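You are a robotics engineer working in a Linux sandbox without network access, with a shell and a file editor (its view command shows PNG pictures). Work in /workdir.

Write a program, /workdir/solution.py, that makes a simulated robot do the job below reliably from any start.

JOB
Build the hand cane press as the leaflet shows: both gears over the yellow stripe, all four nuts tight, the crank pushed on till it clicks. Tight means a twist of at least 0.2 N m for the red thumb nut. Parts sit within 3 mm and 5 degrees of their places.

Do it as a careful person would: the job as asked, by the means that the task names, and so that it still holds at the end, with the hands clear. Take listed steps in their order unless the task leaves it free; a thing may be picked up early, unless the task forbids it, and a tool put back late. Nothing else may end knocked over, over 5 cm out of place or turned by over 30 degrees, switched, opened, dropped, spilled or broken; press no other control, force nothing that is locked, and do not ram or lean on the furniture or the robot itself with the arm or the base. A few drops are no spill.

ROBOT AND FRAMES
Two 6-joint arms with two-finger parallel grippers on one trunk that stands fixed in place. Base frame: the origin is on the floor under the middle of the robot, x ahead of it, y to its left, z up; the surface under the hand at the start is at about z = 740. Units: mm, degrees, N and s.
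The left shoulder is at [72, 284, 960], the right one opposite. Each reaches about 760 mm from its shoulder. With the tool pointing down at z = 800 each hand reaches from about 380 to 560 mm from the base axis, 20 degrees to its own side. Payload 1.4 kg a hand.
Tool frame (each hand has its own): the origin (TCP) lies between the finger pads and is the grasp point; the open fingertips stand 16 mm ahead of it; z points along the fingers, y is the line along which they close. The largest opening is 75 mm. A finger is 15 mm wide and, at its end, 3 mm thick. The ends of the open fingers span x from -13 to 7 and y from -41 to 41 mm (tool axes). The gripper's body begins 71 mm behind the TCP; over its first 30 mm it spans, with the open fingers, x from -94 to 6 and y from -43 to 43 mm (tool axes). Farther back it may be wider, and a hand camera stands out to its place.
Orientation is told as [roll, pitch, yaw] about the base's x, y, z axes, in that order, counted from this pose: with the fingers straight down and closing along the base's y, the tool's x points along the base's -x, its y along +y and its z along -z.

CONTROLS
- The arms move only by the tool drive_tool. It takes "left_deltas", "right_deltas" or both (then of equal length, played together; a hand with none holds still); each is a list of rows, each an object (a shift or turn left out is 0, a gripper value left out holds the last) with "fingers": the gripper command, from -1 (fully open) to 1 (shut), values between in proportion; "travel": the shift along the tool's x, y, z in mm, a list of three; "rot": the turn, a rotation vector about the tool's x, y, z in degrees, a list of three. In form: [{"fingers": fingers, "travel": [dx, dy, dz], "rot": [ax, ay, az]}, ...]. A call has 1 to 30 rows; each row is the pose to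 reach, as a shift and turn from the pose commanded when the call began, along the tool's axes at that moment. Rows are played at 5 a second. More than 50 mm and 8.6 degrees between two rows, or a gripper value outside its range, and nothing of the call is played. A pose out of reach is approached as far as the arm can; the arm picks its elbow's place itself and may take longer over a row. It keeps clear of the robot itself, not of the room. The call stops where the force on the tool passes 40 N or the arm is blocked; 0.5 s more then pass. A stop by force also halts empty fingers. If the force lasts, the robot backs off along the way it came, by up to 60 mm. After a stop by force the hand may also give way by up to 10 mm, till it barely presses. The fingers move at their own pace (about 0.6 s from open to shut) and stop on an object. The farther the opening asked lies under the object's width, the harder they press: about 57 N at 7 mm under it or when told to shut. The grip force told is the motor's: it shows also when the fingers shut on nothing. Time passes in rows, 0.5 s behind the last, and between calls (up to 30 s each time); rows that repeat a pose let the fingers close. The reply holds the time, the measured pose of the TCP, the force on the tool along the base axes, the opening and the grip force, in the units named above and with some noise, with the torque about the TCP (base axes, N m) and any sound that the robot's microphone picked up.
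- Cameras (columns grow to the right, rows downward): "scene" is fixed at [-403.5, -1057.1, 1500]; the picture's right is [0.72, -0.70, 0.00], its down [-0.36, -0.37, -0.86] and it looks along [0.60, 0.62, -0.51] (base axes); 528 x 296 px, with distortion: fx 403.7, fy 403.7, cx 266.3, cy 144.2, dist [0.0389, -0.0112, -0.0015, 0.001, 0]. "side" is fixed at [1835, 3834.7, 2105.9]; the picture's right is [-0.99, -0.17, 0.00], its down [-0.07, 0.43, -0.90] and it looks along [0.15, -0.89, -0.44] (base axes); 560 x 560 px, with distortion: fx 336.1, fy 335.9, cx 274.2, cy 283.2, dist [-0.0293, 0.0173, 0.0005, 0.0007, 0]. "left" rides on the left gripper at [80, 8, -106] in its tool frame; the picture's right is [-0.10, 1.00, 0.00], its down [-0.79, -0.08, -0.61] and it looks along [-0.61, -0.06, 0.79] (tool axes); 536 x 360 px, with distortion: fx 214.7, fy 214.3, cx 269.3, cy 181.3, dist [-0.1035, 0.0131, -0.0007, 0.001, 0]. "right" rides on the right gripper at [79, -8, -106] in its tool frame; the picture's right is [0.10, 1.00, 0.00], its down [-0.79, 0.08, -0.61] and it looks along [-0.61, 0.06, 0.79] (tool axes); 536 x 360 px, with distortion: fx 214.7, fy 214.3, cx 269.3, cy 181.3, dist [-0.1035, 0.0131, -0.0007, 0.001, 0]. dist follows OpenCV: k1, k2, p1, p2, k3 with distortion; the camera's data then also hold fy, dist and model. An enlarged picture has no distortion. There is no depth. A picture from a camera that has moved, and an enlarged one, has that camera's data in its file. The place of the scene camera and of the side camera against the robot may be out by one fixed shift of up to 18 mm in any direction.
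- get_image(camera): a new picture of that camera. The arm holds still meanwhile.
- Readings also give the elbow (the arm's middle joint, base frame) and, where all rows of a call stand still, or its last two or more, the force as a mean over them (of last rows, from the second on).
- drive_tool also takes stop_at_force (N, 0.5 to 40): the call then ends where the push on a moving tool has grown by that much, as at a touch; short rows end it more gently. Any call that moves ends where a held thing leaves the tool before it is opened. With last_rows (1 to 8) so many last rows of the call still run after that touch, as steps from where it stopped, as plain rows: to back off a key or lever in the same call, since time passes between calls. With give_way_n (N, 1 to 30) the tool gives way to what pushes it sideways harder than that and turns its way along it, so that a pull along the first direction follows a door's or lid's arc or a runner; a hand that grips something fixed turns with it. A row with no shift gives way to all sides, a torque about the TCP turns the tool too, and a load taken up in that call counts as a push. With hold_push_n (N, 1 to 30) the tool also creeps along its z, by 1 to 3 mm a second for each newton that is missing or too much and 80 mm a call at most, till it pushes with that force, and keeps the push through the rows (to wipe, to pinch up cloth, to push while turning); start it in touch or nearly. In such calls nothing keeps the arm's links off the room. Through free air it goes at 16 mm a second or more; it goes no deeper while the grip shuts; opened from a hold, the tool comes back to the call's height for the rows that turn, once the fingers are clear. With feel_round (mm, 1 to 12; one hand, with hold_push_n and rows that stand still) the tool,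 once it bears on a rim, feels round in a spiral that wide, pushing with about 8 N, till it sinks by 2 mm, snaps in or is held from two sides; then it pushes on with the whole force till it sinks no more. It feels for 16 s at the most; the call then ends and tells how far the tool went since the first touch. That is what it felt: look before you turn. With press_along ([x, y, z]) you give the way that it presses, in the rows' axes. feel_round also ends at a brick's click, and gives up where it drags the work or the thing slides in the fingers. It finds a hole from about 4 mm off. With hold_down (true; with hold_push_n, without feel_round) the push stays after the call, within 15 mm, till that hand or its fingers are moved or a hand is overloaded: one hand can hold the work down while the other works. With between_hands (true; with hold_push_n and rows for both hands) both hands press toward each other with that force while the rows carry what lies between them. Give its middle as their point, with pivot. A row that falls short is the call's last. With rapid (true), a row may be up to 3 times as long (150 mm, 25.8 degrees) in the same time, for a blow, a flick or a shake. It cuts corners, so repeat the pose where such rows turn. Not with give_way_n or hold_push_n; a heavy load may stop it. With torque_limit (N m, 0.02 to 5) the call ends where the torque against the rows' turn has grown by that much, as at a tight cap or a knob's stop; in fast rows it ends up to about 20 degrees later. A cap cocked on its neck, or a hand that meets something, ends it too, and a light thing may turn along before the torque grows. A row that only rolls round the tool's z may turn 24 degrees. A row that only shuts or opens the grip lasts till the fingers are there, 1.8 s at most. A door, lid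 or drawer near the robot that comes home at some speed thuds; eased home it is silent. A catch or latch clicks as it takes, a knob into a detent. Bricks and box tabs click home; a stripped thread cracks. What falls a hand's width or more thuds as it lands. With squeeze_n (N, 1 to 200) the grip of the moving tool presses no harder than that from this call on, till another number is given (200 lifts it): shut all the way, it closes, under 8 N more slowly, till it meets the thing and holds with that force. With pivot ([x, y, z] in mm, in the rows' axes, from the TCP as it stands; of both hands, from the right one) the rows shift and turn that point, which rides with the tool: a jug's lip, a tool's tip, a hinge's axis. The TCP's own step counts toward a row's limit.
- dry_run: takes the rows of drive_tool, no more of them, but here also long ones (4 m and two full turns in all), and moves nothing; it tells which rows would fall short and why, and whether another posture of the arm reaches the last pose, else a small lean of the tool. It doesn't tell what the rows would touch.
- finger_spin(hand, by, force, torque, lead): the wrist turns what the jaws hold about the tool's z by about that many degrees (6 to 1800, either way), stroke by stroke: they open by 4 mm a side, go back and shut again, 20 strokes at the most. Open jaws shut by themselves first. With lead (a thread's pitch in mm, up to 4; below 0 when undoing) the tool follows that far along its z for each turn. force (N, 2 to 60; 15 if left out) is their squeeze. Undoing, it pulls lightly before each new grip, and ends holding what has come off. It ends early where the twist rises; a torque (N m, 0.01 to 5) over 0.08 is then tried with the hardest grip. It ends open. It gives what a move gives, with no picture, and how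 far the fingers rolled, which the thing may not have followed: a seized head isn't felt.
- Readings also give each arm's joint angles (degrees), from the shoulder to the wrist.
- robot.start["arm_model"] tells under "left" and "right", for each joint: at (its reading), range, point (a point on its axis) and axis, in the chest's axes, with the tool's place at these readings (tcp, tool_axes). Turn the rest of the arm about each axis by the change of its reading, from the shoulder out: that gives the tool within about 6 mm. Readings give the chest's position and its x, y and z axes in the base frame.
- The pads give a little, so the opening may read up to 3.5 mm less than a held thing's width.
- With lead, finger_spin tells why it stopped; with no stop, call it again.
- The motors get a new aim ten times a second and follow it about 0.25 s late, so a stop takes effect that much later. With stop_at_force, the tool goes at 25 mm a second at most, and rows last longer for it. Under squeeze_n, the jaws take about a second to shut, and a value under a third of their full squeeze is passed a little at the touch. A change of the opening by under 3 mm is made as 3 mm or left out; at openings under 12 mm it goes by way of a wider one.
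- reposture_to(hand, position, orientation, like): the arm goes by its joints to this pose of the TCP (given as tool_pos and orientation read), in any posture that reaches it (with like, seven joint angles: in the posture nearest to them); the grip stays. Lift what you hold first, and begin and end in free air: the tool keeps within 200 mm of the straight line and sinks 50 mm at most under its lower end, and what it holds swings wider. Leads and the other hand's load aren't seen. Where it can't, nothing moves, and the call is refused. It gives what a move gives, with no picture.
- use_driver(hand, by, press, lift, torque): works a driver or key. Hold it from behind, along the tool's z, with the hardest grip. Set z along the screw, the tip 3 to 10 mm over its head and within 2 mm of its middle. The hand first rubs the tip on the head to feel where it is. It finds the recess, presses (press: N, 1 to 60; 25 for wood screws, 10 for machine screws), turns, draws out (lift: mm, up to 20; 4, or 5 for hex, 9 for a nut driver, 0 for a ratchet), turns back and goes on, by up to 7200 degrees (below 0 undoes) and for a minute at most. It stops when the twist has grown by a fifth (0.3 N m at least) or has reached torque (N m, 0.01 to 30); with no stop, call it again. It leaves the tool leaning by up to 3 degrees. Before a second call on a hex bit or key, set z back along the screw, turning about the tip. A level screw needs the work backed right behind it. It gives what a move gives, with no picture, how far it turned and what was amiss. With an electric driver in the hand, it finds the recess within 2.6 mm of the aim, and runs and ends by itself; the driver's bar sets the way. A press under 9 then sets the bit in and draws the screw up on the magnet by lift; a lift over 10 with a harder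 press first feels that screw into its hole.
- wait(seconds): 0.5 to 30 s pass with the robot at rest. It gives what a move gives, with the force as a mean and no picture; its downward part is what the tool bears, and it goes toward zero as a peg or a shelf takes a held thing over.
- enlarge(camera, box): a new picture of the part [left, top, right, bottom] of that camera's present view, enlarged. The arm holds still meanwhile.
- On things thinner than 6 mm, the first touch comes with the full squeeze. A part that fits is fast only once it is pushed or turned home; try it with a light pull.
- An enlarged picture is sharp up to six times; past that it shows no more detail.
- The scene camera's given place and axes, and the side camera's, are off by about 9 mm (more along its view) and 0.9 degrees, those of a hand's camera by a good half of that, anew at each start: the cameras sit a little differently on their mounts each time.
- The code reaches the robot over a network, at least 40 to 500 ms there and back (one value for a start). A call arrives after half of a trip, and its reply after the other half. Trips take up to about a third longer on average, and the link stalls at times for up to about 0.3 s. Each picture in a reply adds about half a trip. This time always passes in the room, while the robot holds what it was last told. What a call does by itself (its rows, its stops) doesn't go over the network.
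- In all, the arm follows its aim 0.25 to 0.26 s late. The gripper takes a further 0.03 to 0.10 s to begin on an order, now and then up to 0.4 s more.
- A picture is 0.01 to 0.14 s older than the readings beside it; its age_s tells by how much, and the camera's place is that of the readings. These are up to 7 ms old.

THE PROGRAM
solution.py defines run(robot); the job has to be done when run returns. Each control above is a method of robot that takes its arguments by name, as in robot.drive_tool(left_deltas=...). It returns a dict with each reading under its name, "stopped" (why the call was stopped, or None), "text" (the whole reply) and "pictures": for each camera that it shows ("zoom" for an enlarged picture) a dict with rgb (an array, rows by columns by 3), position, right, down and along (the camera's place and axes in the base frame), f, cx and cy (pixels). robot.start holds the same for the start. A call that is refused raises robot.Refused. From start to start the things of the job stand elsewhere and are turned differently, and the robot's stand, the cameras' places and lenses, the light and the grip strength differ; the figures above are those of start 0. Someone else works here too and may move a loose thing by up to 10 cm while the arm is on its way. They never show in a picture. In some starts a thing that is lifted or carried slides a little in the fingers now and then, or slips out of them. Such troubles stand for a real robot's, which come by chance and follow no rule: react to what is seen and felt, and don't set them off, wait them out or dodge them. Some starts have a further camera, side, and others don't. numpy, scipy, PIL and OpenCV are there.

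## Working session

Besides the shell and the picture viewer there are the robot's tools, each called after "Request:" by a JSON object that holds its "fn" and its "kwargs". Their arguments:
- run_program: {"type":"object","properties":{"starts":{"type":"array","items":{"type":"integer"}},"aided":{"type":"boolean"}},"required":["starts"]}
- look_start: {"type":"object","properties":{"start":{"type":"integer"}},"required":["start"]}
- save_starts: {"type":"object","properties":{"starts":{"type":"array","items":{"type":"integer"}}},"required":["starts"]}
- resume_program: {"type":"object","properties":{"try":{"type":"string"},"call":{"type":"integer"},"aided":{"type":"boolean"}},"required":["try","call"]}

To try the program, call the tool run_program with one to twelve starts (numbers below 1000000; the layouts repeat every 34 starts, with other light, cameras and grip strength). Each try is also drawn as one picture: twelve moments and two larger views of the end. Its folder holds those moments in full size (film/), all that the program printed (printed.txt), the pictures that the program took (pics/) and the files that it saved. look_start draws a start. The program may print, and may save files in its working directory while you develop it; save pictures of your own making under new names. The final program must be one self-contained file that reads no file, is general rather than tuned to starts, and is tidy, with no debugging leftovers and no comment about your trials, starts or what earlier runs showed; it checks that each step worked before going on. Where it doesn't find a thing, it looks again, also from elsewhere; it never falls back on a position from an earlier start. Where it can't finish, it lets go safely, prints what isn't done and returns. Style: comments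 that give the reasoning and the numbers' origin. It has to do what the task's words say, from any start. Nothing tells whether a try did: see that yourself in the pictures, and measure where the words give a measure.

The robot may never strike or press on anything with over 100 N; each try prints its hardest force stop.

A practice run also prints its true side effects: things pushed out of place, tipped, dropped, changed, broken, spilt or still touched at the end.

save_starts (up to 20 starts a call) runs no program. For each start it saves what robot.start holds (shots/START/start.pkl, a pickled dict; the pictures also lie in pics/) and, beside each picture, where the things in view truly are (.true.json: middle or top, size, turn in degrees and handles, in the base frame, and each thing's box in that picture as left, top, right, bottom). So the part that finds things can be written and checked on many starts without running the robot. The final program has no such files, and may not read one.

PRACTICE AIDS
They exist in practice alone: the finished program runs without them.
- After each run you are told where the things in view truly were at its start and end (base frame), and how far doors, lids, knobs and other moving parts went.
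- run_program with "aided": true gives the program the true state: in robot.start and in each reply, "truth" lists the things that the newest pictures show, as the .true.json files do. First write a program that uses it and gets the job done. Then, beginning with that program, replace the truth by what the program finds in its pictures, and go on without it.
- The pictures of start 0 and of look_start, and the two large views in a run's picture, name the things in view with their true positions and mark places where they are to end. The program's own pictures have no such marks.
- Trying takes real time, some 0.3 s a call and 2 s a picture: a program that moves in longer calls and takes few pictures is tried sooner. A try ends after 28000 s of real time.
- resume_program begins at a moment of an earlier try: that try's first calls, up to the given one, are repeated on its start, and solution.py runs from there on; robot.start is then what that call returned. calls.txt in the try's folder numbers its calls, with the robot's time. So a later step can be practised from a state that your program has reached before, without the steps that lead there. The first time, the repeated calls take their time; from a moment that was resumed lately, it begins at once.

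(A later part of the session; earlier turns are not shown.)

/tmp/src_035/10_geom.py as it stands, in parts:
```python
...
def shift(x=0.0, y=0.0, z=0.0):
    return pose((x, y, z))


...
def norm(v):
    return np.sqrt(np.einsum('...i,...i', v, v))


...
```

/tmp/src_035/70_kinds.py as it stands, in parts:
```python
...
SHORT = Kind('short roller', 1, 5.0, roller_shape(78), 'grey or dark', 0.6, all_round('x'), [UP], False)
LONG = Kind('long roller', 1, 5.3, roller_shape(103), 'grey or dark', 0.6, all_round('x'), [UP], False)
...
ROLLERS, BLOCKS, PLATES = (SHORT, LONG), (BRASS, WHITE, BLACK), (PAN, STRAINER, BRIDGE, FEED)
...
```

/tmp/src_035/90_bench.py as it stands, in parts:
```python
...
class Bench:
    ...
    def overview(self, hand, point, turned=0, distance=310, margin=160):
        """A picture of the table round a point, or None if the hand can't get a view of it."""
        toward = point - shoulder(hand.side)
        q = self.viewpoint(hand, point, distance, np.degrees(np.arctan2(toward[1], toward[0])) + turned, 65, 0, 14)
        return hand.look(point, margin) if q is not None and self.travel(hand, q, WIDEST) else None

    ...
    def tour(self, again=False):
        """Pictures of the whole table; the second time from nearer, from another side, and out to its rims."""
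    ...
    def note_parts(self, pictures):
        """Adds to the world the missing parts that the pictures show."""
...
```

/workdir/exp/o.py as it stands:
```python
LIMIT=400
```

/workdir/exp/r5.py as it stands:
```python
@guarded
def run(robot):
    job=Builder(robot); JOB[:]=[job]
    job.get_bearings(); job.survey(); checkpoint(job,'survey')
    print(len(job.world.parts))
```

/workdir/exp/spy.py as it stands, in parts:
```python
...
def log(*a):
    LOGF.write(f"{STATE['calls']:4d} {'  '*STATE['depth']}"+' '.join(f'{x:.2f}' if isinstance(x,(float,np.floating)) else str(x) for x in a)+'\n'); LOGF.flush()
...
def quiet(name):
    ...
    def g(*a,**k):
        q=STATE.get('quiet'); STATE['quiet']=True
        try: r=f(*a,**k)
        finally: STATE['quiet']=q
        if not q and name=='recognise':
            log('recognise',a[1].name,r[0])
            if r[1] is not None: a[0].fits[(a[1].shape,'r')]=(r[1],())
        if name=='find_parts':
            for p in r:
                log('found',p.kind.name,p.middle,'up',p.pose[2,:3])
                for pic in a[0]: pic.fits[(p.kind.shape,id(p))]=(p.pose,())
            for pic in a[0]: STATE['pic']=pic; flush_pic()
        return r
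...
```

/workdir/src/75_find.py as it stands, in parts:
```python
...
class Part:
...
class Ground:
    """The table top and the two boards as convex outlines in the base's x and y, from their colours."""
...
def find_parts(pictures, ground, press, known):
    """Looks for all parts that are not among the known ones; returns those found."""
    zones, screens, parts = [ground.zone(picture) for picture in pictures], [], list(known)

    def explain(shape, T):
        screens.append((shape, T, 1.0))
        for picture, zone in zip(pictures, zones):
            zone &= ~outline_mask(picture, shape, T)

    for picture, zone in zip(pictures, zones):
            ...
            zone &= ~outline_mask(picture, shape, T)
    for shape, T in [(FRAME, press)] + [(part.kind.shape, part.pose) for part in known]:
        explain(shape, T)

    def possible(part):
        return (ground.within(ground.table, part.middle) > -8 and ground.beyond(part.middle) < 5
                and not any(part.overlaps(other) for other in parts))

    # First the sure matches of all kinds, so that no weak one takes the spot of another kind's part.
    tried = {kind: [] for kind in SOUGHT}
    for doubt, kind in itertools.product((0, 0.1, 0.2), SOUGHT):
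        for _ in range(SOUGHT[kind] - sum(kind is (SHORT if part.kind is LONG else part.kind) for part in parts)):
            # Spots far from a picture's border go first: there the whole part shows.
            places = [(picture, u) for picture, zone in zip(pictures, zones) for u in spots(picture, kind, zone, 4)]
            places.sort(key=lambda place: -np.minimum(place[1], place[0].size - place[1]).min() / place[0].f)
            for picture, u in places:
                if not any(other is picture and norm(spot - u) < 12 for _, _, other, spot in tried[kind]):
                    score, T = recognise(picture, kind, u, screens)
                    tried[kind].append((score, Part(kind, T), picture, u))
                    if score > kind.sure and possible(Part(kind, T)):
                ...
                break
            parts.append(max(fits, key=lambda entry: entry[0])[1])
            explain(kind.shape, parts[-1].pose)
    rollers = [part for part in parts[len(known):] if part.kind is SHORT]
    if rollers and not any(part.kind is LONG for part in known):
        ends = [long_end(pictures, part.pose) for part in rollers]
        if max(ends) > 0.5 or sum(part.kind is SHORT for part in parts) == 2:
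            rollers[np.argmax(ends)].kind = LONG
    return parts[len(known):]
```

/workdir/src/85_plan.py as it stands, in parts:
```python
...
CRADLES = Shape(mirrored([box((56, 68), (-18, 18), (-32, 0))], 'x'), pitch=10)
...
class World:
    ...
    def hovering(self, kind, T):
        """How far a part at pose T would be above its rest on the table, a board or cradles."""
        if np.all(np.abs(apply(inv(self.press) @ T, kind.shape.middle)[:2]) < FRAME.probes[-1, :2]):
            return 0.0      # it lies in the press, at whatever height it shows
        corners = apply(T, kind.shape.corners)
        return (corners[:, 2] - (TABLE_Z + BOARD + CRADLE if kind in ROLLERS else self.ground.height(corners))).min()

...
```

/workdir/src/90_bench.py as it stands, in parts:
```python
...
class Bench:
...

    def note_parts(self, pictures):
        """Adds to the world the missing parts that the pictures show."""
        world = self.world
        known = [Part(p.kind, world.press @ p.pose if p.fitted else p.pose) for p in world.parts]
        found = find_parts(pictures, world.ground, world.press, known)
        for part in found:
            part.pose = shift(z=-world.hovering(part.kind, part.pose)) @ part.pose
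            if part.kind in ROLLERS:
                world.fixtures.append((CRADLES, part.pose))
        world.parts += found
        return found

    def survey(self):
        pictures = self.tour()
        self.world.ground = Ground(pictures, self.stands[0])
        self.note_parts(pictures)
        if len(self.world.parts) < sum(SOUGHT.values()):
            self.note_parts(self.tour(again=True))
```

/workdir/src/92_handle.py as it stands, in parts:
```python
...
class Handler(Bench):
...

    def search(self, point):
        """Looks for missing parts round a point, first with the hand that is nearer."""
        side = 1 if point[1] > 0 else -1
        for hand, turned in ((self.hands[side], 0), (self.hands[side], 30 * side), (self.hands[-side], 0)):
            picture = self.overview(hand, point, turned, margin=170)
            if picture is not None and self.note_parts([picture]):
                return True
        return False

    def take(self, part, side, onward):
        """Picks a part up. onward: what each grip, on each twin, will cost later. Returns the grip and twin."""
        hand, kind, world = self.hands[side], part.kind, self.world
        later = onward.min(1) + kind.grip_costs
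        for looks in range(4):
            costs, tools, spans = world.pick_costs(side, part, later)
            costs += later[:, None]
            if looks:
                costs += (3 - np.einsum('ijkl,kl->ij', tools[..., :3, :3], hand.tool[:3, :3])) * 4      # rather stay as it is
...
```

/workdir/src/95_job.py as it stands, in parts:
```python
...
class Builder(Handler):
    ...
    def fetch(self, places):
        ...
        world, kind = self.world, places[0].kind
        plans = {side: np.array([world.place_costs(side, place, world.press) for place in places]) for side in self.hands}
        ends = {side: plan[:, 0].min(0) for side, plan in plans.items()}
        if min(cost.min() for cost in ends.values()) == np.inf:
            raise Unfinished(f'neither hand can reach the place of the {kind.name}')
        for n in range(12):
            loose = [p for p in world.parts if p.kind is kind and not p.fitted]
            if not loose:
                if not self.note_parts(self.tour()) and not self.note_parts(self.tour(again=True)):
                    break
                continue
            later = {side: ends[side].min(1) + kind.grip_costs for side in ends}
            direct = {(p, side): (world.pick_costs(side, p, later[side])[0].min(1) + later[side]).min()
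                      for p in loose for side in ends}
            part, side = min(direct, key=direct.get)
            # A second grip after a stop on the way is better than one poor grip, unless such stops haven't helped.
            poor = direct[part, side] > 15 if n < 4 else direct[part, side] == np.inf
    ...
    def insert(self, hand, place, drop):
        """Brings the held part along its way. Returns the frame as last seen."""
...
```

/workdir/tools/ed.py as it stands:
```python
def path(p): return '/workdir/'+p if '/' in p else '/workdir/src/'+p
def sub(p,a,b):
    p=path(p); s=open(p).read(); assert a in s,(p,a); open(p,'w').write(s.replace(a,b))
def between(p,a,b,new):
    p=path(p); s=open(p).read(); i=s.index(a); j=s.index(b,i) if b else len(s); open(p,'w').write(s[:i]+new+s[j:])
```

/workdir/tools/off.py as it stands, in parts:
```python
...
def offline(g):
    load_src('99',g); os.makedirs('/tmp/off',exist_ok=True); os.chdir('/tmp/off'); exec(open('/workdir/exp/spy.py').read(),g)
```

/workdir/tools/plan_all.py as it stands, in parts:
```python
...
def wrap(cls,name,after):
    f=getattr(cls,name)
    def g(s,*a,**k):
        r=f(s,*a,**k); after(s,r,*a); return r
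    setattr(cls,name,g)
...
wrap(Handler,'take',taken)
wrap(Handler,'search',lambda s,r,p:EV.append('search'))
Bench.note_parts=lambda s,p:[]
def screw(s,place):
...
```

View /workdir/view/a.png

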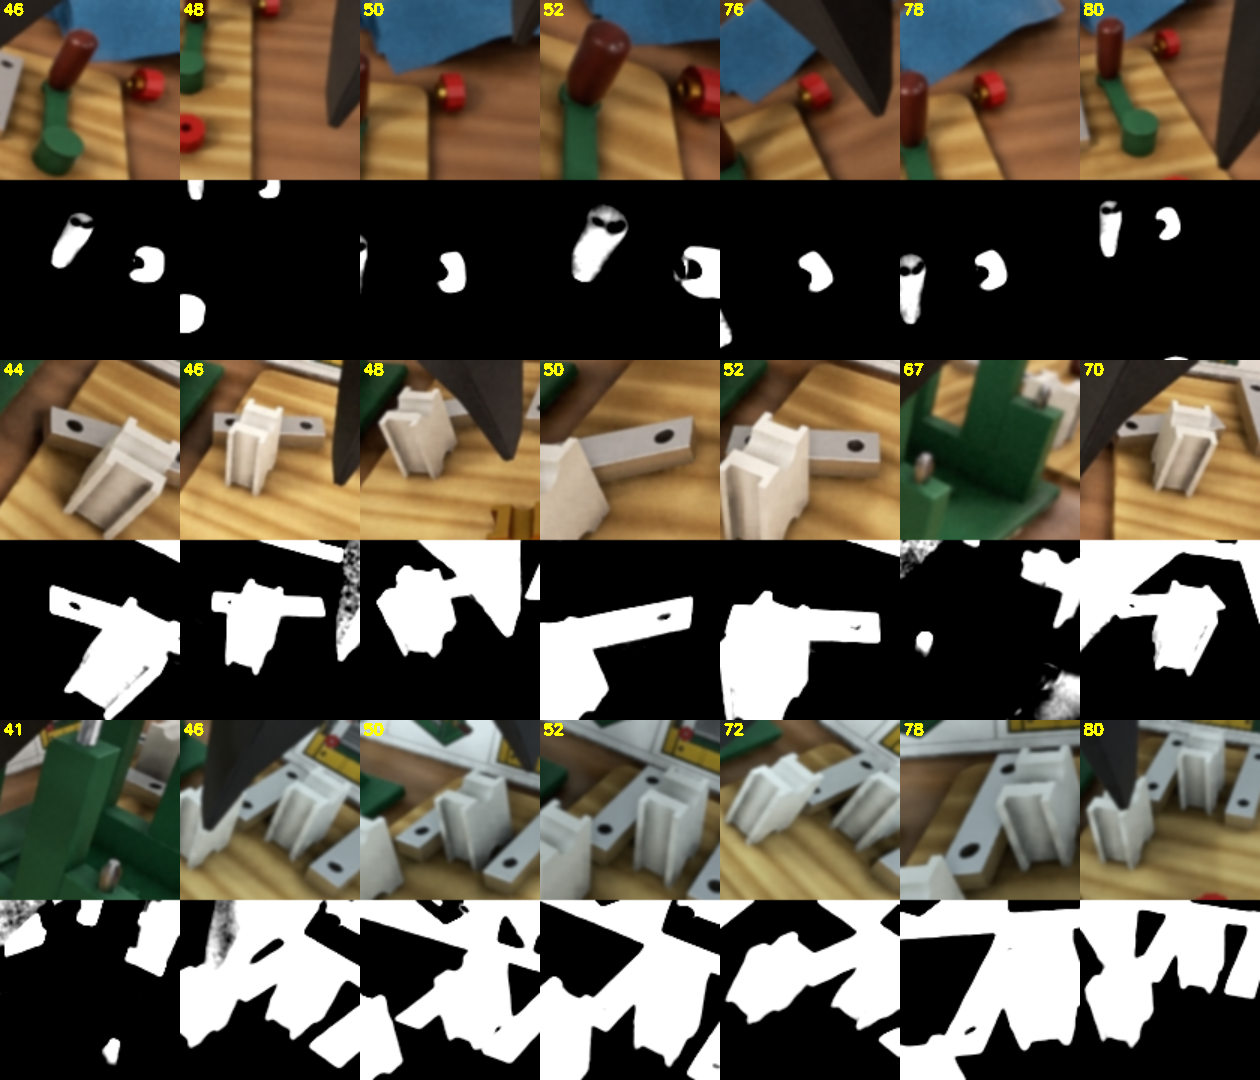

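```bash
cd /workdir && grep -n "note_parts\|find_parts\|self.search" src/*.py exp/spy.py tools/*.py | cut -c1-170; python3 - <<'E'
import sys; sys.path.insert(0,'tools')
from ed import *
sub('75_find.py','''    """Looks for all parts that are not among the known ones; returns those found."""''',
'''    """Looks for all parts that are not among the known ones. Returns those found, and points where others may lie."""''')
sub('75_find.py','''    # First the sure matches''','''    def missing(kind):
        return SOUGHT[kind] - sum(kind is (SHORT if part.kind is LONG else part.kind) for part in parts)

    # First the sure matches''')
sub('75_find.py','''range(SOUGHT[kind] - sum(kind is (SHORT if part.kind is LONG else part.kind) for part in parts)):''','''range(missing(kind)):''')
sub('75_find.py','''    return parts[len(known):]
''','''    hints = []
    for score, part, _, _ in sorted((entry for kind in SOUGHT if missing(kind) for entry in tried[kind]), key=lambda e: -e[0]):
        if score > 0.3 and possible(part) and all(norm(part.middle - point) > 40 for point in hints):
            hints.append(part.middle)
    return parts[len(known):], hints
''')
between('90_bench.py','    def note_parts(self, pictures):',None,'''    def note_parts(self, pictures):
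        """Adds to the world the missing parts that the pictures show. Returns them, and points where others may lie."""
        world = self.world
        known = [Part(p.kind, world.press @ p.pose if p.fitted else p.pose) for p in world.parts]
        found, hints = find_parts(pictures, world.ground, world.press, known)
        for part in found:
            part.pose = shift(z=-world.hovering(part.kind, part.pose)) @ part.pose
            if part.kind in ROLLERS:
                world.fixtures.append((CRADLES, part.pose))
        world.parts += found
        return found, hints

    def search(self, point, distance=310, margin=170):
        """Looks for missing parts round a point, first with the hand that is nearer."""
        side = 1 if point[1] > 0 else -1
        for hand, turned in ((self.hands[side], 0), (self.hands[side], 30 * side), (self.hands[-side], 0)):
            picture = self.overview(hand, point, turned, distance, margin)
            if picture is not None and self.note_parts([picture])[0]:
                return True
        return False

    def all_found(self):
        return len(self.world.parts) >= sum(SOUGHT.values())

    def look_round(self, again):
        """A tour, then a closer look at whatever was nearly like a missing part. False if no part turns up."""
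        found, hints = self.note_parts(self.tour(again))
        return any([found] + [self.search(point, 240, 80) for point in hints[:4] if not self.all_found()])

    def survey(self):
        pictures = self.tour()
        self.world.ground = Ground(pictures, self.stands[0])
        self.note_parts(pictures)
        if not self.all_found():
            self.look_round(again=True)


''')
between('92_handle.py','    def search(self, point):','    def take(self','')
sub('95_job.py','''                if not self.note_parts(self.tour()) and not self.note_parts(self.tour(again=True)):''','''                if not self.look_round(again=False) and not self.look_round(again=True):''')
sub('exp/spy.py','''            for p in r:
                log('found\'''','''            log('hints',r[1])
            for p in r[0]:
                log('found\'''')
sub('tools/plan_all.py','Bench.note_parts=lambda s,p:[]','Bench.note_parts=lambda s,p:([],[])')
sub('tools/plan_all.py',"wrap(Handler,'search',lambda s,r,p:","wrap(Bench,'search',lambda s,r,*p:")
E
tools/build.sh 99 exp/spy.py exp/o.py exp/r5.py; awk 'length>130' src/*.py; cat /tmp/pa1.txt | tail -18
```

```text
src/75_find.py:229:def find_parts(pictures, ground, press, known):
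src/90_bench.py:194:    def note_parts(self, pictures):
src/90_bench.py:198:        found = find_parts(pictures, world.ground, world.press, known)
src/90_bench.py:209:        self.note_parts(pictures)
src/90_bench.py:211:            self.note_parts(self.tour(again=True))
src/92_handle.py:46:        self.search(part.middle)
src/92_handle.py:54:            if picture is not None and self.note_parts([picture]):
src/92_handle.py:185:                self.search(np.r_[hand.slipped_at[:2], TABLE_Z + BOARD])
src/95_job.py:70:                if not self.note_parts(self.tour()) and not self.note_parts(self.tour(again=True)):
src/95_job.py:88:                self.search(part.middle)
src/95_job.py:264:        if self.search(world.press[:3, 3]):
exp/spy.py:73:        if name=='find_parts':
exp/spy.py:80:for n in ('recognise','find_parts','seek_frame'): quiet(n)
tools/plan_all.py:31:Bench.note_parts=lambda s,p:[]
tools/survey_test.py:16:    t=time.process_time(); found=find_parts(pics,job.world.ground,job.world.press,[]); old=job.world.parts
2 [445.  89.] brass(putr[505,-196]) nut(stroke155/-25) nut(stroke140/-40) nut(putr[415,-91] stroke160/-25) crank(c15 putr[432,-157] [0]) T796 cpu24
3 [446. 132.] near(putl[467,282]) white(putr[512,-123]) black(putr[422,-48]) bridge(putr[467,-93]) nut(stroke160/-20) nut(stroke140/-30) nut(putr[422,-48] stroke160/-20) crank(c15 [90]) T823 cpu25
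4 [446.  31.] near(putl[405,197]) bridge(c16) nut(stroke155/-15) nut(stroke140/-35) nut(stroke150/-35) crank(putr[415,-177] putr[417,-175] [90]) T826 cpu26
5 [443.  48.] near(putr[455,-102]) white(c14) black(putl[483,228]) nut(stroke155/-30) nut(stroke140/-40) nut(c21 putr[425,-132] stroke150/-25) crank([0]) T776 cpu25
6 [444. 110.] brass(putr[472,-39]) black(putr[459,-70]) bridge(putr[444,-71]) nut(stroke145/-35) nut(c14) crank(c19 putr[464,-69] c14 [90]) T824 cpu25
7 [441.  21.] nut(stroke170/-15) nut(stroke145/-35) nut(stroke150/-30) crank(c15 [90]) T713 cpu19
8 [443.  40.] brass(putr[554,-200]) bridge(c25) nut(stroke155/-25) nut(stroke140/-40) nut(stroke150/-25) crank(c17 putr[428,-155] [90]) T824 cpu26
9 [443.  50.] white(putr[451,230]) nut(stroke155/-25) nut(stroke135/-40) nut(putr[413,-131] stroke160/-20) feed(FAIL no feed plat) crank([60]) T811 cpu35
10 [444.  77.] white(putr[493,-147]) bridge(c16) nut(stroke150/-35) nut(stroke135/-40) nut(stroke155/-30) crank(c18 putr[372,-146] [90]) T772 cpu23
11 [442. 196.] bridge(FAIL no bridge co) nut(stroke160/-15) feed(putl[404,-1]) crank([0]) T729 cpu19
12 [444.   1.] near(putl[338,403]) nut(stroke160/-20) nut(stroke145/-35) nut(stroke150/-35) crank(c14 [90]) T739 cpu23
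13 [444.  43.] bridge(c24) nut(stroke155/-30) nut(stroke140/-40) nut(putr[405,-137] stroke150/-30) crank([0]) T779 cpu22
14 [444.  -4.] white(c14) nut(stroke155/-15) nut(stroke145/-40) nut(stroke160/-15) nut(stroke140/-30) crank(c15 [90]) T751 cpu20
15 [451.  -9.] near(putl[482,171]) bridge(c25) nut(stroke145/-30) nut(stroke150/-40) crank(c25 [60]) T743 cpu23
16 [445. 103.] brass(putl[487,269]) white(c15) bridge(putr[407,-93]) nut(stroke155/-20) nut(stroke140/-35) nut(putr[406,-78] stroke160/-15) crank([120]) T779 cpu25
17 [444. -24.] near(putl[486,246]) brass(putr[605,6]) nut(stroke145/-25) nut(stroke150/-25) nut(stroke135/-35) crank(putr[490,-204] [60]) T790 cpu26
18 [444.  37.] near(putr[504,-368]) bridge(c28) nut(stroke155/-20) nut(stroke140/-40) nut(stroke150/-30) crank(putr[424,-159] [90]) T783 cpu24
19 [445.  49.] brass(putr[501,-115]) black(putr[456,-131]) nut(stroke145/-20) nut(stroke135/-40) nut(putr[411,-132] stroke160/-25) crank(putr[415,-159] [90]) T822 cpu27
```

Request:
{"fn": "run_program", "kwargs": {"starts": [141,144,148,149,150,151,152,153,154,155,156,157]}}

```text
start 141: the program ran to its end; ended at 128 s after 84 calls; force stops 0; side effects: none; picture: runs/038_start141/film.png
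truly, at the start (base frame, mm): short-shafted roller middle [599.0, 307.0, 780.0], turned -122.0 degrees; hand press frame middle [606.0, 38.0, 831.0], turned -91.0 degrees; long-shafted roller middle [690.0, 313.0, 780.0], turned -125.0 degrees; juice pan middle [508.0, 345.0, 761.0], turned -78.0 degrees; pulp strainer middle [536.0, 214.0, 758.0], turned -78.0 degrees; feed plate middle [393.0, 283.0, 757.0], turned 88.0 degrees; brass bearing block middle [399.0, -268.0, 762.0], turned -94.0 degrees; white spacer block middle [549.0, -102.0, 775.0], turned -118.0 degrees; black top block middle [470.0, -78.0, 758.0], turned 150.0 degrees; clamp bridge middle [664.0, -130.0, 755.0], turned -90.0 degrees; brass bearing block middle [534.0, -231.0, 762.0], turned 68.0 degrees; white spacer block middle [510.0, -156.0, 775.0], turned 64.0 degrees; black top block middle [473.0, -241.0, 761.0], turned 21.0 degrees; clamp bridge middle [643.0, -247.0, 755.0], turned 85.0 degrees; red thumb nut middle [405.0, -161.0, 756.0], turned 85.0 degrees; red thumb nut middle [706.0, -355.0, 752.0], turned 12.0 degrees
truly, at the end (base frame, mm): short-shafted roller middle [599.0, 307.0, 780.0], turned -122.0 degrees; hand press frame middle [606.0, 38.0, 831.0], turned -91.0 degrees; long-shafted roller middle [690.0, 313.0, 780.0], turned -125.0 degrees; juice pan middle [508.0, 345.0, 761.0], turned -78.0 degrees; pulp strainer middle [536.0, 214.0, 758.0], turned -78.0 degrees; feed plate middle [393.0, 283.0, 757.0], turned 88.0 degrees; brass bearing block middle [399.0, -268.0, 762.0], turned -94.0 degrees; white spacer block middle [549.0, -102.0, 775.0], turned -118.0 degrees; black top block middle [470.0, -78.0, 758.0], turned 150.0 degrees; clamp bridge middle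 [664.0, -130.0, 755.0], turned -90.0 degrees; brass bearing block middle [534.0, -231.0, 762.0], turned 68.0 degrees; white spacer block middle [510.0, -156.0, 775.0], turned 64.0 degrees; black top block middle [473.0, -241.0, 761.0], turned 21.0 degrees; clamp bridge middle [643.0, -247.0, 755.0], turned 85.0 degrees; red thumb nut middle [405.0, -161.0, 756.0], turned 85.0 degrees; red thumb nut middle [706.0, -355.0, 752.0], turned 12.0 degrees
18

start 144: the program ran to its end; ended at 162 s after 101 calls; force stops 0; side effects: none; picture: runs/038_start144/film.png
truly, at the start (base frame, mm): short-shafted roller middle [599.0, 307.0, 780.0], turned -120.0 degrees; hand press frame middle [613.0, 40.0, 831.0], turned -90.0 degrees; long-shafted roller middle [690.0, 313.0, 780.0], turned -122.0 degrees; juice pan middle [478.0, 376.0, 761.0], turned 86.0 degrees; pulp strainer middle [536.0, 214.0, 758.0], turned -78.0 degrees; feed plate middle [405.0, 278.0, 757.0], turned -77.0 degrees; brass bearing block middle [467.0, -121.0, 762.0], turned 25.0 degrees; white spacer block middle [581.0, -130.0, 775.0], turned -90.0 degrees; black top block middle [406.0, -140.0, 761.0], turned 43.0 degrees; clamp bridge middle [625.0, -127.0, 755.0], turned 22.0 degrees; brass bearing block middle [512.0, -225.0, 762.0], turned -168.0 degrees; white spacer block middle [512.0, -281.0, 775.0], turned 1.0 degrees; black top block middle [454.0, -185.0, 761.0], turned -153.0 degrees; clamp bridge middle [664.0, -205.0, 755.0], turned -90.0 degrees; red thumb nut middle [463.0, -338.0, 756.0], turned -179.0 degrees; red thumb nut middle [408.0, -247.0, 756.0], turned -44.0 degrees
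truly, at the end (base frame, mm): short-shafted roller middle [599.0, 307.0, 780.0], turned -120.0 degrees; hand press frame middle [613.0, 40.0, 831.0], turned -90.0 degrees; long-shafted roller middle [690.0, 313.0, 780.0], turned -122.0 degrees; juice pan middle [478.0, 376.0, 761.0], turned 86.0 degrees; pulp strainer middle [536.0, 214.0, 758.0], turned -78.0 degrees; feed plate middle [405.0, 278.0, 757.0], turned -77.0 degrees; brass bearing block middle [467.0, -121.0, 762.0], turned 25.0 degrees; white spacer block middle [581.0, -130.0, 775.0], turned -90.0 degrees; black top block middle [406.0, -140.0, 761.0], turned 43.0 degrees; clamp bridge middle [625.0, -127.0, 755.0], turned 22.0 degrees; brass bearing block middle [512.0, -225.0, 762.0], turned -168.0 degrees; white spacer block middle [512.0, -281.0, 775.0], turned 1.0 degrees; black top block middle [454.0, -185.0, 761.0], turned -153.0 degrees; clamp bridge middle [664.0, -205.0, 755.0], turned -90.0 degrees; red thumb nut middle [463.0, -338.0, 756.0], turned -179.0 degrees; red thumb nut middle [408.0, -247.0, 756.0], turned -44.0 degrees
17

start 148: the program ran to its end; ended at 83 s after 52 calls; force stops 0; side effects: none; picture: runs/038_start148/film.png
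truly, at the start (base frame, mm): short-shafted roller middle [549.0, 257.0, 780.0], turned -118.0 degrees; hand press frame middle [563.0, -10.0, 831.0], turned -90.0 degrees; long-shafted roller middle [640.0, 263.0, 780.0], turned -121.0 degrees; juice pan middle [458.0, 295.0, 761.0], turned -78.0 degrees; pulp strainer middle [486.0, 164.0, 758.0], turned -78.0 degrees; feed plate middle [397.0, 217.0, 760.0], turned -78.0 degrees; brass bearing block middle [486.0, -127.0, 758.0], turned 84.0 degrees; white spacer block middle [531.0, -180.0, 775.0], turned -90.0 degrees; black top block middle [384.0, -197.0, 761.0], turned -17.0 degrees; clamp bridge middle [614.0, -180.0, 755.0], turned -90.0 degrees; brass bearing block middle [432.0, -275.0, 762.0], turned 101.0 degrees; white spacer block middle [509.0, -237.0, 775.0], turned 175.0 degrees; black top block middle [381.0, -255.0, 761.0], turned -90.0 degrees; clamp bridge middle [614.0, -255.0, 755.0], turned -90.0 degrees; red thumb nut middle [374.0, -299.0, 756.0], turned 7.0 degrees; red thumb nut middle [439.0, -317.0, 756.0], turned -90.0 degrees
truly, at the end (base frame, mm): short-shafted roller middle [549.0, 257.0, 780.0], turned -118.0 degrees; hand press frame middle [563.0, -10.0, 831.0], turned -90.0 degrees; long-shafted roller middle [640.0, 263.0, 780.0], turned -121.0 degrees; juice pan middle [458.0, 295.0, 761.0], turned -78.0 degrees; pulp strainer middle [486.0, 164.0, 758.0], turned -78.0 degrees; feed plate middle [397.0, 217.0, 760.0], turned -78.0 degrees; brass bearing block middle [486.0, -127.0, 758.0], turned 84.0 degrees; white spacer block middle [531.0, -180.0, 775.0], turned -90.0 degrees; black top block middle [384.0, -197.0, 761.0], turned -17.0 degrees; clamp bridge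 middle [614.0, -180.0, 755.0], turned -90.0 degrees; brass bearing block middle [432.0, -275.0, 762.0], turned 101.0 degrees; white spacer block middle [509.0, -237.0, 775.0], turned 175.0 degrees; black top block middle [381.0, -255.0, 761.0], turned -90.0 degrees; clamp bridge middle [614.0, -255.0, 755.0], turned -90.0 degrees; red thumb nut middle [374.0, -299.0, 756.0], turned 7.0 degrees; red thumb nut middle [439.0, -317.0, 756.0], turned -90.0 degrees
18

start 149: the program ran to its end; ended at 82 s after 52 calls; force stops 0; side effects: none; picture: runs/038_start149/film.png
truly, at the start (base frame, mm): short-shafted roller middle [547.0, 336.0, 780.0], turned -126.0 degrees; hand press frame middle [563.0, 40.0, 831.0], turned -90.0 degrees; long-shafted roller middle [638.0, 332.0, 780.0], turned -129.0 degrees; juice pan middle [461.0, 384.0, 761.0], turned -84.0 degrees; pulp strainer middle [474.0, 250.0, 758.0], turned -84.0 degrees; feed plate middle [355.0, 367.0, 760.0], turned 80.0 degrees; brass bearing block middle [408.0, -92.0, 762.0], turned -128.0 degrees; white spacer block middle [531.0, -130.0, 775.0], turned -90.0 degrees; black top block middle [362.0, -143.0, 761.0], turned 90.0 degrees; clamp bridge middle [614.0, -130.0, 755.0], turned -90.0 degrees; brass bearing block middle [441.0, -180.0, 762.0], turned -1.0 degrees; white spacer block middle [531.0, -205.0, 775.0], turned -90.0 degrees; black top block middle [381.0, -220.0, 761.0], turned 132.0 degrees; clamp bridge middle [580.0, -205.0, 755.0], turned 159.0 degrees; red thumb nut middle [381.0, -267.0, 756.0], turned -90.0 degrees; red thumb nut middle [439.0, -267.0, 756.0], turned -90.0 degrees
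truly, at the end (base frame, mm): short-shafted roller middle [547.0, 336.0, 780.0], turned -126.0 degrees; hand press frame middle [563.0, 40.0, 831.0], turned -90.0 degrees; long-shafted roller middle [638.0, 332.0, 780.0], turned -129.0 degrees; juice pan middle [461.0, 384.0, 761.0], turned -84.0 degrees; pulp strainer middle [474.0, 250.0, 758.0], turned -84.0 degrees; feed plate middle [355.0, 367.0, 760.0], turned 80.0 degrees; brass bearing block middle [408.0, -92.0, 762.0], turned -128.0 degrees; white spacer block middle [531.0, -130.0, 775.0], turned -90.0 degrees; black top block middle [362.0, -143.0, 761.0], turned 90.0 degrees; clamp bridge middle [614.0, -130.0, 755.0], turned -90.0 degrees; brass bearing block middle [441.0, -180.0, 762.0], turned -1.0 degrees; white spacer block middle [531.0, -205.0, 775.0], turned -90.0 degrees; black top block middle [381.0, -220.0, 761.0], turned 132.0 degrees; clamp bridge middle [580.0, -205.0, 755.0], turned 159.0 degrees; red thumb nut middle [381.0, -267.0, 756.0], turned -90.0 degrees; red thumb nut middle [439.0, -267.0, 756.0], turned -90.0 degrees
18

start 150: the program ran to its end; ended at 95 s after 52 calls; force stops 0; side effects: none; picture: runs/038_start150/film.png
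truly, at the start (base frame, mm): short-shafted roller middle [599.0, 257.0, 780.0], turned -118.0 degrees; hand press frame middle [613.0, -10.0, 831.0], turned -90.0 degrees; long-shafted roller middle [690.0, 263.0, 780.0], turned -121.0 degrees; juice pan middle [508.0, 295.0, 761.0], turned -78.0 degrees; pulp strainer middle [536.0, 164.0, 758.0], turned -78.0 degrees; feed plate middle [447.0, 217.0, 760.0], turned -78.0 degrees; brass bearing block middle [504.0, -152.0, 762.0], turned 83.0 degrees; white spacer block middle [581.0, -180.0, 775.0], turned -90.0 degrees; black top block middle [476.0, -251.0, 761.0], turned -50.0 degrees; clamp bridge middle [664.0, -180.0, 755.0], turned -90.0 degrees; brass bearing block middle [512.0, -315.0, 762.0], turned -171.0 degrees; white spacer block middle [578.0, -398.0, 771.0], turned 168.0 degrees; black top block middle [410.0, -291.0, 761.0], turned -7.0 degrees; clamp bridge middle [563.0, -300.0, 755.0], turned 169.0 degrees; red thumb nut middle [405.0, -153.0, 756.0], turned -33.0 degrees; red thumb nut middle [458.0, -306.0, 756.0], turned 75.0 degrees
truly, at the end (base frame, mm): short-shafted roller middle [599.0, 257.0, 780.0], turned -118.0 degrees; hand press frame middle [613.0, -10.0, 831.0], turned -90.0 degrees; long-shafted roller middle [690.0, 263.0, 780.0], turned -121.0 degrees; juice pan middle [508.0, 295.0, 761.0], turned -78.0 degrees; pulp strainer middle [536.0, 164.0, 758.0], turned -78.0 degrees; feed plate middle [447.0, 217.0, 760.0], turned -78.0 degrees; brass bearing block middle [504.0, -152.0, 762.0], turned 83.0 degrees; white spacer block middle [581.0, -180.0, 775.0], turned -90.0 degrees; black top block middle [476.0, -251.0, 761.0], turned -50.0 degrees; clamp bridge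 middle [664.0, -180.0, 755.0], turned -90.0 degrees; brass bearing block middle [512.0, -315.0, 762.0], turned -171.0 degrees; white spacer block middle [578.0, -398.0, 771.0], turned 168.0 degrees; black top block middle [410.0, -291.0, 761.0], turned -7.0 degrees; clamp bridge middle [563.0, -300.0, 755.0], turned 169.0 degrees; red thumb nut middle [405.0, -153.0, 756.0], turned -33.0 degrees; red thumb nut middle [458.0, -306.0, 756.0], turned 75.0 degrees
18

start 151: the program ran to its end; ended at 75 s after 53 calls; force stops 0; side effects: none; picture: runs/038_start151/film.png
truly, at the start (base frame, mm): short-shafted roller middle [648.0, 279.0, 780.0], turned -127.0 degrees; hand press frame middle [663.0, -10.0, 831.0], turned -90.0 degrees; long-shafted roller middle [739.0, 277.0, 780.0], turned -129.0 degrees; juice pan middle [551.0, 321.0, 761.0], turned 95.0 degrees; pulp strainer middle [577.0, 192.0, 758.0], turned -83.0 degrees; feed plate middle [455.0, 278.0, 759.0], turned 61.0 degrees; brass bearing block middle [521.0, -198.0, 762.0], turned 128.0 degrees; white spacer block middle [631.0, -180.0, 775.0], turned -90.0 degrees; black top block middle [504.0, -136.0, 758.0], turned -161.0 degrees; clamp bridge middle [714.0, -178.0, 755.0], turned -145.0 degrees; brass bearing block middle [556.0, -255.0, 762.0], turned -90.0 degrees; white spacer block middle [577.0, -300.0, 775.0], turned -104.0 degrees; black top block middle [481.0, -255.0, 761.0], turned -90.0 degrees; clamp bridge middle [714.0, -255.0, 755.0], turned -90.0 degrees; red thumb nut middle [454.0, -305.0, 756.0], turned -179.0 degrees; red thumb nut middle [539.0, -317.0, 756.0], turned -90.0 degrees
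truly, at the end (base frame, mm): short-shafted roller middle [648.0, 279.0, 780.0], turned -127.0 degrees; hand press frame middle [663.0, -10.0, 831.0], turned -90.0 degrees; long-shafted roller middle [739.0, 277.0, 780.0], turned -129.0 degrees; juice pan middle [551.0, 321.0, 761.0], turned 95.0 degrees; pulp strainer middle [577.0, 192.0, 758.0], turned -83.0 degrees; feed plate middle [455.0, 278.0, 759.0], turned 61.0 degrees; brass bearing block middle [521.0, -198.0, 762.0], turned 128.0 degrees; white spacer block middle [631.0, -180.0, 775.0], turned -90.0 degrees; black top block middle [504.0, -136.0, 758.0], turned -161.0 degrees; clamp bridge middle [714.0, -178.0, 755.0], turned -145.0 degrees; brass bearing block middle [556.0, -255.0, 762.0], turned -90.0 degrees; white spacer block middle [577.0, -300.0, 775.0], turned -104.0 degrees; black top block middle [481.0, -255.0, 761.0], turned -90.0 degrees; clamp bridge middle [714.0, -255.0, 755.0], turned -90.0 degrees; red thumb nut middle [454.0, -305.0, 756.0], turned -179.0 degrees; red thumb nut middle [539.0, -317.0, 756.0], turned -90.0 degrees
18

start 152: the program ran to its end; ended at 86 s after 52 calls; force stops 0; side effects: none; picture: runs/038_start152/film.png
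truly, at the start (base frame, mm): short-shafted roller middle [549.0, 357.0, 780.0], turned -118.0 degrees; hand press frame middle [563.0, 90.0, 831.0], turned -90.0 degrees; long-shafted roller middle [640.0, 363.0, 780.0], turned -121.0 degrees; juice pan middle [458.0, 395.0, 761.0], turned -78.0 degrees; pulp strainer middle [486.0, 264.0, 758.0], turned -78.0 degrees; feed plate middle [397.0, 317.0, 760.0], turned -78.0 degrees; brass bearing block middle [422.0, -66.0, 762.0], turned -165.0 degrees; white spacer block middle [531.0, -80.0, 775.0], turned -90.0 degrees; black top block middle [381.0, -80.0, 761.0], turned -90.0 degrees; clamp bridge middle [614.0, -80.0, 755.0], turned -90.0 degrees; brass bearing block middle [456.0, -155.0, 762.0], turned -90.0 degrees; white spacer block middle [531.0, -155.0, 775.0], turned -90.0 degrees; black top block middle [381.0, -155.0, 761.0], turned -90.0 degrees; clamp bridge middle [614.0, -155.0, 755.0], turned -90.0 degrees; red thumb nut middle [381.0, -217.0, 756.0], turned -90.0 degrees; red thumb nut middle [474.0, -41.0, 756.0], turned 83.0 degrees
truly, at the end (base frame, mm): short-shafted roller middle [549.0, 357.0, 780.0], turned -118.0 degrees; hand press frame middle [563.0, 90.0, 831.0], turned -90.0 degrees; long-shafted roller middle [640.0, 363.0, 780.0], turned -121.0 degrees; juice pan middle [458.0, 395.0, 761.0], turned -78.0 degrees; pulp strainer middle [486.0, 264.0, 758.0], turned -78.0 degrees; feed plate middle [397.0, 317.0, 760.0], turned -78.0 degrees; brass bearing block middle [422.0, -66.0, 762.0], turned -165.0 degrees; white spacer block middle [531.0, -80.0, 775.0], turned -90.0 degrees; black top block middle [381.0, -80.0, 761.0], turned -90.0 degrees; clamp bridge middle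 [614.0, -80.0, 755.0], turned -90.0 degrees; brass bearing block middle [456.0, -155.0, 762.0], turned -90.0 degrees; white spacer block middle [531.0, -155.0, 775.0], turned -90.0 degrees; black top block middle [381.0, -155.0, 761.0], turned -90.0 degrees; clamp bridge middle [614.0, -155.0, 755.0], turned -90.0 degrees; red thumb nut middle [381.0, -217.0, 756.0], turned -90.0 degrees; red thumb nut middle [474.0, -41.0, 756.0], turned 83.0 degrees
18

start 153: the program ran to its end; ended at 81 s after 52 calls; force stops 0; side effects: none; picture: runs/038_start153/film.png
truly, at the start (base frame, mm): short-shafted roller middle [599.0, 257.0, 780.0], turned -124.0 degrees; hand press frame middle [613.0, -13.0, 831.0], turned -89.0 degrees; long-shafted roller middle [690.0, 263.0, 780.0], turned -126.0 degrees; juice pan middle [454.0, 378.0, 758.0], turned 70.0 degrees; pulp strainer middle [536.0, 164.0, 758.0], turned -78.0 degrees; feed plate middle [400.0, 222.0, 757.0], turned -69.0 degrees; brass bearing block middle [478.0, -133.0, 760.0], turned -174.0 degrees; white spacer block middle [581.0, -180.0, 775.0], turned -90.0 degrees; black top block middle [431.0, -180.0, 761.0], turned -90.0 degrees; clamp bridge middle [664.0, -180.0, 755.0], turned -90.0 degrees; brass bearing block middle [517.0, -311.0, 762.0], turned -153.0 degrees; white spacer block middle [494.0, -206.0, 775.0], turned -60.0 degrees; black top block middle [410.0, -277.0, 761.0], turned -2.0 degrees; clamp bridge middle [664.0, -255.0, 755.0], turned -90.0 degrees; red thumb nut middle [407.0, -340.0, 756.0], turned -82.0 degrees; red thumb nut middle [489.0, -317.0, 756.0], turned -90.0 degrees
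truly, at the end (base frame, mm): short-shafted roller middle [599.0, 257.0, 780.0], turned -124.0 degrees; hand press frame middle [613.0, -13.0, 831.0], turned -89.0 degrees; long-shafted roller middle [690.0, 263.0, 780.0], turned -126.0 degrees; juice pan middle [454.0, 378.0, 758.0], turned 70.0 degrees; pulp strainer middle [536.0, 164.0, 758.0], turned -78.0 degrees; feed plate middle [400.0, 222.0, 757.0], turned -69.0 degrees; brass bearing block middle [478.0, -133.0, 760.0], turned -174.0 degrees; white spacer block middle [581.0, -180.0, 775.0], turned -90.0 degrees; black top block middle [431.0, -180.0, 761.0], turned -90.0 degrees; clamp bridge middle [664.0, -180.0, 755.0], turned -90.0 degrees; brass bearing block middle [517.0, -311.0, 762.0], turned -153.0 degrees; white spacer block middle [494.0, -206.0, 775.0], turned -60.0 degrees; black top block middle [410.0, -277.0, 761.0], turned -2.0 degrees; clamp bridge middle [664.0, -255.0, 755.0], turned -90.0 degrees; red thumb nut middle [407.0, -340.0, 756.0], turned -82.0 degrees; red thumb nut middle [489.0, -317.0, 756.0], turned -90.0 degrees
18

start 154: the program ran to its end; ended at 96 s after 52 calls; force stops 0; side effects: none; picture: runs/038_start154/film.png
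truly, at the start (base frame, mm): short-shafted roller middle [599.0, 307.0, 780.0], turned -113.0 degrees; hand press frame middle [613.0, 40.0, 831.0], turned -90.0 degrees; long-shafted roller middle [690.0, 313.0, 780.0], turned -115.0 degrees; juice pan middle [463.0, 393.0, 761.0], turned -44.0 degrees; pulp strainer middle [536.0, 214.0, 758.0], turned -78.0 degrees; feed plate middle [447.0, 267.0, 760.0], turned -78.0 degrees; brass bearing block middle [545.0, -109.0, 762.0], turned 122.0 degrees; white spacer block middle [466.0, -74.0, 771.0], turned -8.0 degrees; black top block middle [431.0, -130.0, 761.0], turned -90.0 degrees; clamp bridge middle [664.0, -130.0, 755.0], turned -90.0 degrees; brass bearing block middle [506.0, -205.0, 762.0], turned -90.0 degrees; white spacer block middle [565.0, -191.0, 775.0], turned 101.0 degrees; black top block middle [431.0, -205.0, 761.0], turned -90.0 degrees; clamp bridge middle [662.0, -209.0, 755.0], turned -1.0 degrees; red thumb nut middle [431.0, -267.0, 756.0], turned -90.0 degrees; red thumb nut middle [489.0, -267.0, 756.0], turned -90.0 degrees
truly, at the end (base frame, mm): short-shafted roller middle [599.0, 307.0, 780.0], turned -113.0 degrees; hand press frame middle [613.0, 40.0, 831.0], turned -90.0 degrees; long-shafted roller middle [690.0, 313.0, 780.0], turned -115.0 degrees; juice pan middle [463.0, 393.0, 761.0], turned -44.0 degrees; pulp strainer middle [536.0, 214.0, 758.0], turned -78.0 degrees; feed plate middle [447.0, 267.0, 760.0], turned -78.0 degrees; brass bearing block middle [545.0, -109.0, 762.0], turned 122.0 degrees; white spacer block middle [466.0, -74.0, 771.0], turned -8.0 degrees; black top block middle [431.0, -130.0, 761.0], turned -90.0 degrees; clamp bridge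 middle [664.0, -130.0, 755.0], turned -90.0 degrees; brass bearing block middle [506.0, -205.0, 762.0], turned -90.0 degrees; white spacer block middle [565.0, -191.0, 775.0], turned 101.0 degrees; black top block middle [431.0, -205.0, 761.0], turned -90.0 degrees; clamp bridge middle [662.0, -209.0, 755.0], turned -1.0 degrees; red thumb nut middle [431.0, -267.0, 756.0], turned -90.0 degrees; red thumb nut middle [489.0, -267.0, 756.0], turned -90.0 degrees
18

start 155: the program ran to its end; ended at 86 s after 55 calls; force stops 0; side effects: none; picture: runs/038_start155/film.png
truly, at the start (base frame, mm): short-shafted roller middle [599.0, 307.0, 780.0], turned -118.0 degrees; hand press frame middle [613.0, 40.0, 831.0], turned -90.0 degrees; long-shafted roller middle [690.0, 313.0, 780.0], turned -121.0 degrees; juice pan middle [508.0, 345.0, 761.0], turned -78.0 degrees; pulp strainer middle [536.0, 214.0, 758.0], turned -78.0 degrees; feed plate middle [447.0, 267.0, 760.0], turned -78.0 degrees; brass bearing block middle [507.0, -120.0, 762.0], turned -95.0 degrees; white spacer block middle [581.0, -130.0, 775.0], turned -90.0 degrees; black top block middle [431.0, -130.0, 761.0], turned -90.0 degrees; clamp bridge middle [664.0, -130.0, 755.0], turned -90.0 degrees; brass bearing block middle [557.0, -177.0, 762.0], turned 65.0 degrees; white spacer block middle [548.0, -237.0, 775.0], turned 22.0 degrees; black top block middle [431.0, -205.0, 761.0], turned -90.0 degrees; clamp bridge middle [664.0, -205.0, 755.0], turned -90.0 degrees; red thumb nut middle [416.0, -282.0, 756.0], turned -3.0 degrees; red thumb nut middle [489.0, -267.0, 756.0], turned -90.0 degrees
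truly, at the end (base frame, mm): short-shafted roller middle [599.0, 307.0, 780.0], turned -118.0 degrees; hand press frame middle [613.0, 40.0, 831.0], turned -90.0 degrees; long-shafted roller middle [690.0, 313.0, 780.0], turned -121.0 degrees; juice pan middle [508.0, 345.0, 761.0], turned -78.0 degrees; pulp strainer middle [536.0, 214.0, 758.0], turned -78.0 degrees; feed plate middle [447.0, 267.0, 760.0], turned -78.0 degrees; brass bearing block middle [507.0, -120.0, 762.0], turned -95.0 degrees; white spacer block middle [581.0, -130.0, 775.0], turned -90.0 degrees; black top block middle [431.0, -130.0, 761.0], turned -90.0 degrees; clamp bridge middle [664.0, -130.0, 755.0], turned -90.0 degrees; brass bearing block middle [557.0, -177.0, 762.0], turned 65.0 degrees; white spacer block middle [548.0, -237.0, 775.0], turned 22.0 degrees; black top block middle [431.0, -205.0, 761.0], turned -90.0 degrees; clamp bridge middle [664.0, -205.0, 755.0], turned -90.0 degrees; red thumb nut middle [416.0, -282.0, 756.0], turned -3.0 degrees; red thumb nut middle [489.0, -267.0, 756.0], turned -90.0 degrees
18

start 156: the program ran to its end; ended at 71 s after 52 calls; force stops 0; side effects: none; picture: runs/038_start156/film.png
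truly, at the start (base frame, mm): short-shafted roller middle [549.0, 407.0, 780.0], turned -123.0 degrees; hand press frame middle [554.0, 137.0, 831.0], turned -89.0 degrees; long-shafted roller middle [640.0, 413.0, 780.0], turned -125.0 degrees; juice pan middle [458.0, 445.0, 761.0], turned -78.0 degrees; pulp strainer middle [486.0, 314.0, 758.0], turned -78.0 degrees; feed plate middle [337.0, 429.0, 757.0], turned 94.0 degrees; brass bearing block middle [415.0, 23.0, 759.0], turned 171.0 degrees; white spacer block middle [469.0, -43.0, 775.0], turned 65.0 degrees; black top block middle [391.0, -36.0, 761.0], turned 173.0 degrees; clamp bridge middle [614.0, -30.0, 755.0], turned -90.0 degrees; brass bearing block middle [454.0, -97.0, 762.0], turned 169.0 degrees; white spacer block middle [505.0, -147.0, 775.0], turned -10.0 degrees; black top block middle [376.0, -93.0, 761.0], turned 179.0 degrees; clamp bridge middle [614.0, -105.0, 755.0], turned -90.0 degrees; red thumb nut middle [368.0, -148.0, 756.0], turned -162.0 degrees; red thumb nut middle [365.0, 19.0, 751.0], turned 143.0 degrees
truly, at the end (base frame, mm): short-shafted roller middle [549.0, 407.0, 780.0], turned -123.0 degrees; hand press frame middle [554.0, 137.0, 831.0], turned -89.0 degrees; long-shafted roller middle [640.0, 413.0, 780.0], turned -125.0 degrees; juice pan middle [458.0, 445.0, 761.0], turned -78.0 degrees; pulp strainer middle [486.0, 314.0, 758.0], turned -78.0 degrees; feed plate middle [337.0, 429.0, 757.0], turned 94.0 degrees; brass bearing block middle [415.0, 23.0, 759.0], turned 171.0 degrees; white spacer block middle [469.0, -43.0, 775.0], turned 65.0 degrees; black top block middle [391.0, -36.0, 761.0], turned 173.0 degrees; clamp bridge middle [614.0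, -30.0, 755.0], turned -90.0 degrees; brass bearing block middle [454.0, -97.0, 762.0], turned 169.0 degrees; white spacer block middle [505.0, -147.0, 775.0], turned -10.0 degrees; black top block middle [376.0, -93.0, 761.0], turned 179.0 degrees; clamp bridge middle [614.0, -105.0, 755.0], turned -90.0 degrees; red thumb nut middle [368.0, -148.0, 756.0], turned -162.0 degrees; red thumb nut middle [365.0, 19.0, 751.0], turned 143.0 degrees
18

start 157: the program ran to its end; ended at 70 s after 52 calls; force stops 0; side effects: none; picture: runs/038_start157/film.png
truly, at the start (base frame, mm): short-shafted roller middle [480.0, 466.0, 780.0], turned -120.0 degrees; hand press frame middle [513.0, 190.0, 831.0], turned -90.0 degrees; long-shafted roller middle [570.0, 477.0, 780.0], turned -123.0 degrees; juice pan middle [300.0, 431.0, 761.0], turned -63.0 degrees; pulp strainer middle [420.0, 371.0, 758.0], turned -76.0 degrees; feed plate middle [425.0, 591.0, 757.0], turned -177.0 degrees; brass bearing block middle [311.0, -105.0, 762.0], turned -44.0 degrees; white spacer block middle [584.0, -236.0, 753.0], turned 130.0 degrees; black top block middle [331.0, 20.0, 761.0], turned -90.0 degrees; clamp bridge middle [492.0, 25.0, 755.0], turned 64.0 degrees; brass bearing block middle [406.0, -55.0, 762.0], turned -90.0 degrees; white spacer block middle [481.0, -55.0, 775.0], turned -90.0 degrees; black top block middle [325.0, -166.0, 761.0], turned 88.0 degrees; clamp bridge middle [564.0, -55.0, 755.0], turned -90.0 degrees; red thumb nut middle [360.0, 68.0, 751.0], turned 0.0 degrees; red thumb nut middle [329.0, -35.0, 756.0], turned 115.0 degrees
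truly, at the end (base frame, mm): short-shafted roller middle [480.0, 466.0, 780.0], turned -120.0 degrees; hand press frame middle [513.0, 190.0, 831.0], turned -90.0 degrees; long-shafted roller middle [570.0, 477.0, 780.0], turned -123.0 degrees; juice pan middle [300.0, 431.0, 761.0], turned -63.0 degrees; pulp strainer middle [420.0, 371.0, 758.0], turned -76.0 degrees; feed plate middle [425.0, 591.0, 757.0], turned -177.0 degrees; brass bearing block middle [311.0, -105.0, 762.0], turned -44.0 degrees; white spacer block middle [584.0, -236.0, 753.0], turned 130.0 degrees; black top block middle [331.0, 20.0, 761.0], turned -90.0 degrees; clamp bridge middle [492.0, 25.0, 755.0], turned 64.0 degrees; brass bearing block middle [406.0, -55.0, 762.0], turned -90.0 degrees; white spacer block middle [481.0, -55.0, 775.0], turned -90.0 degrees; black top block middle [325.0, -166.0, 761.0], turned 88.0 degrees; clamp bridge middle [564.0, -55.0, 755.0], turned -90.0 degrees; red thumb nut middle [360.0, 68.0, 751.0], turned 0.0 degrees; red thumb nut middle [329.0, -35.0, 756.0], turned 115.0 degrees
18
```

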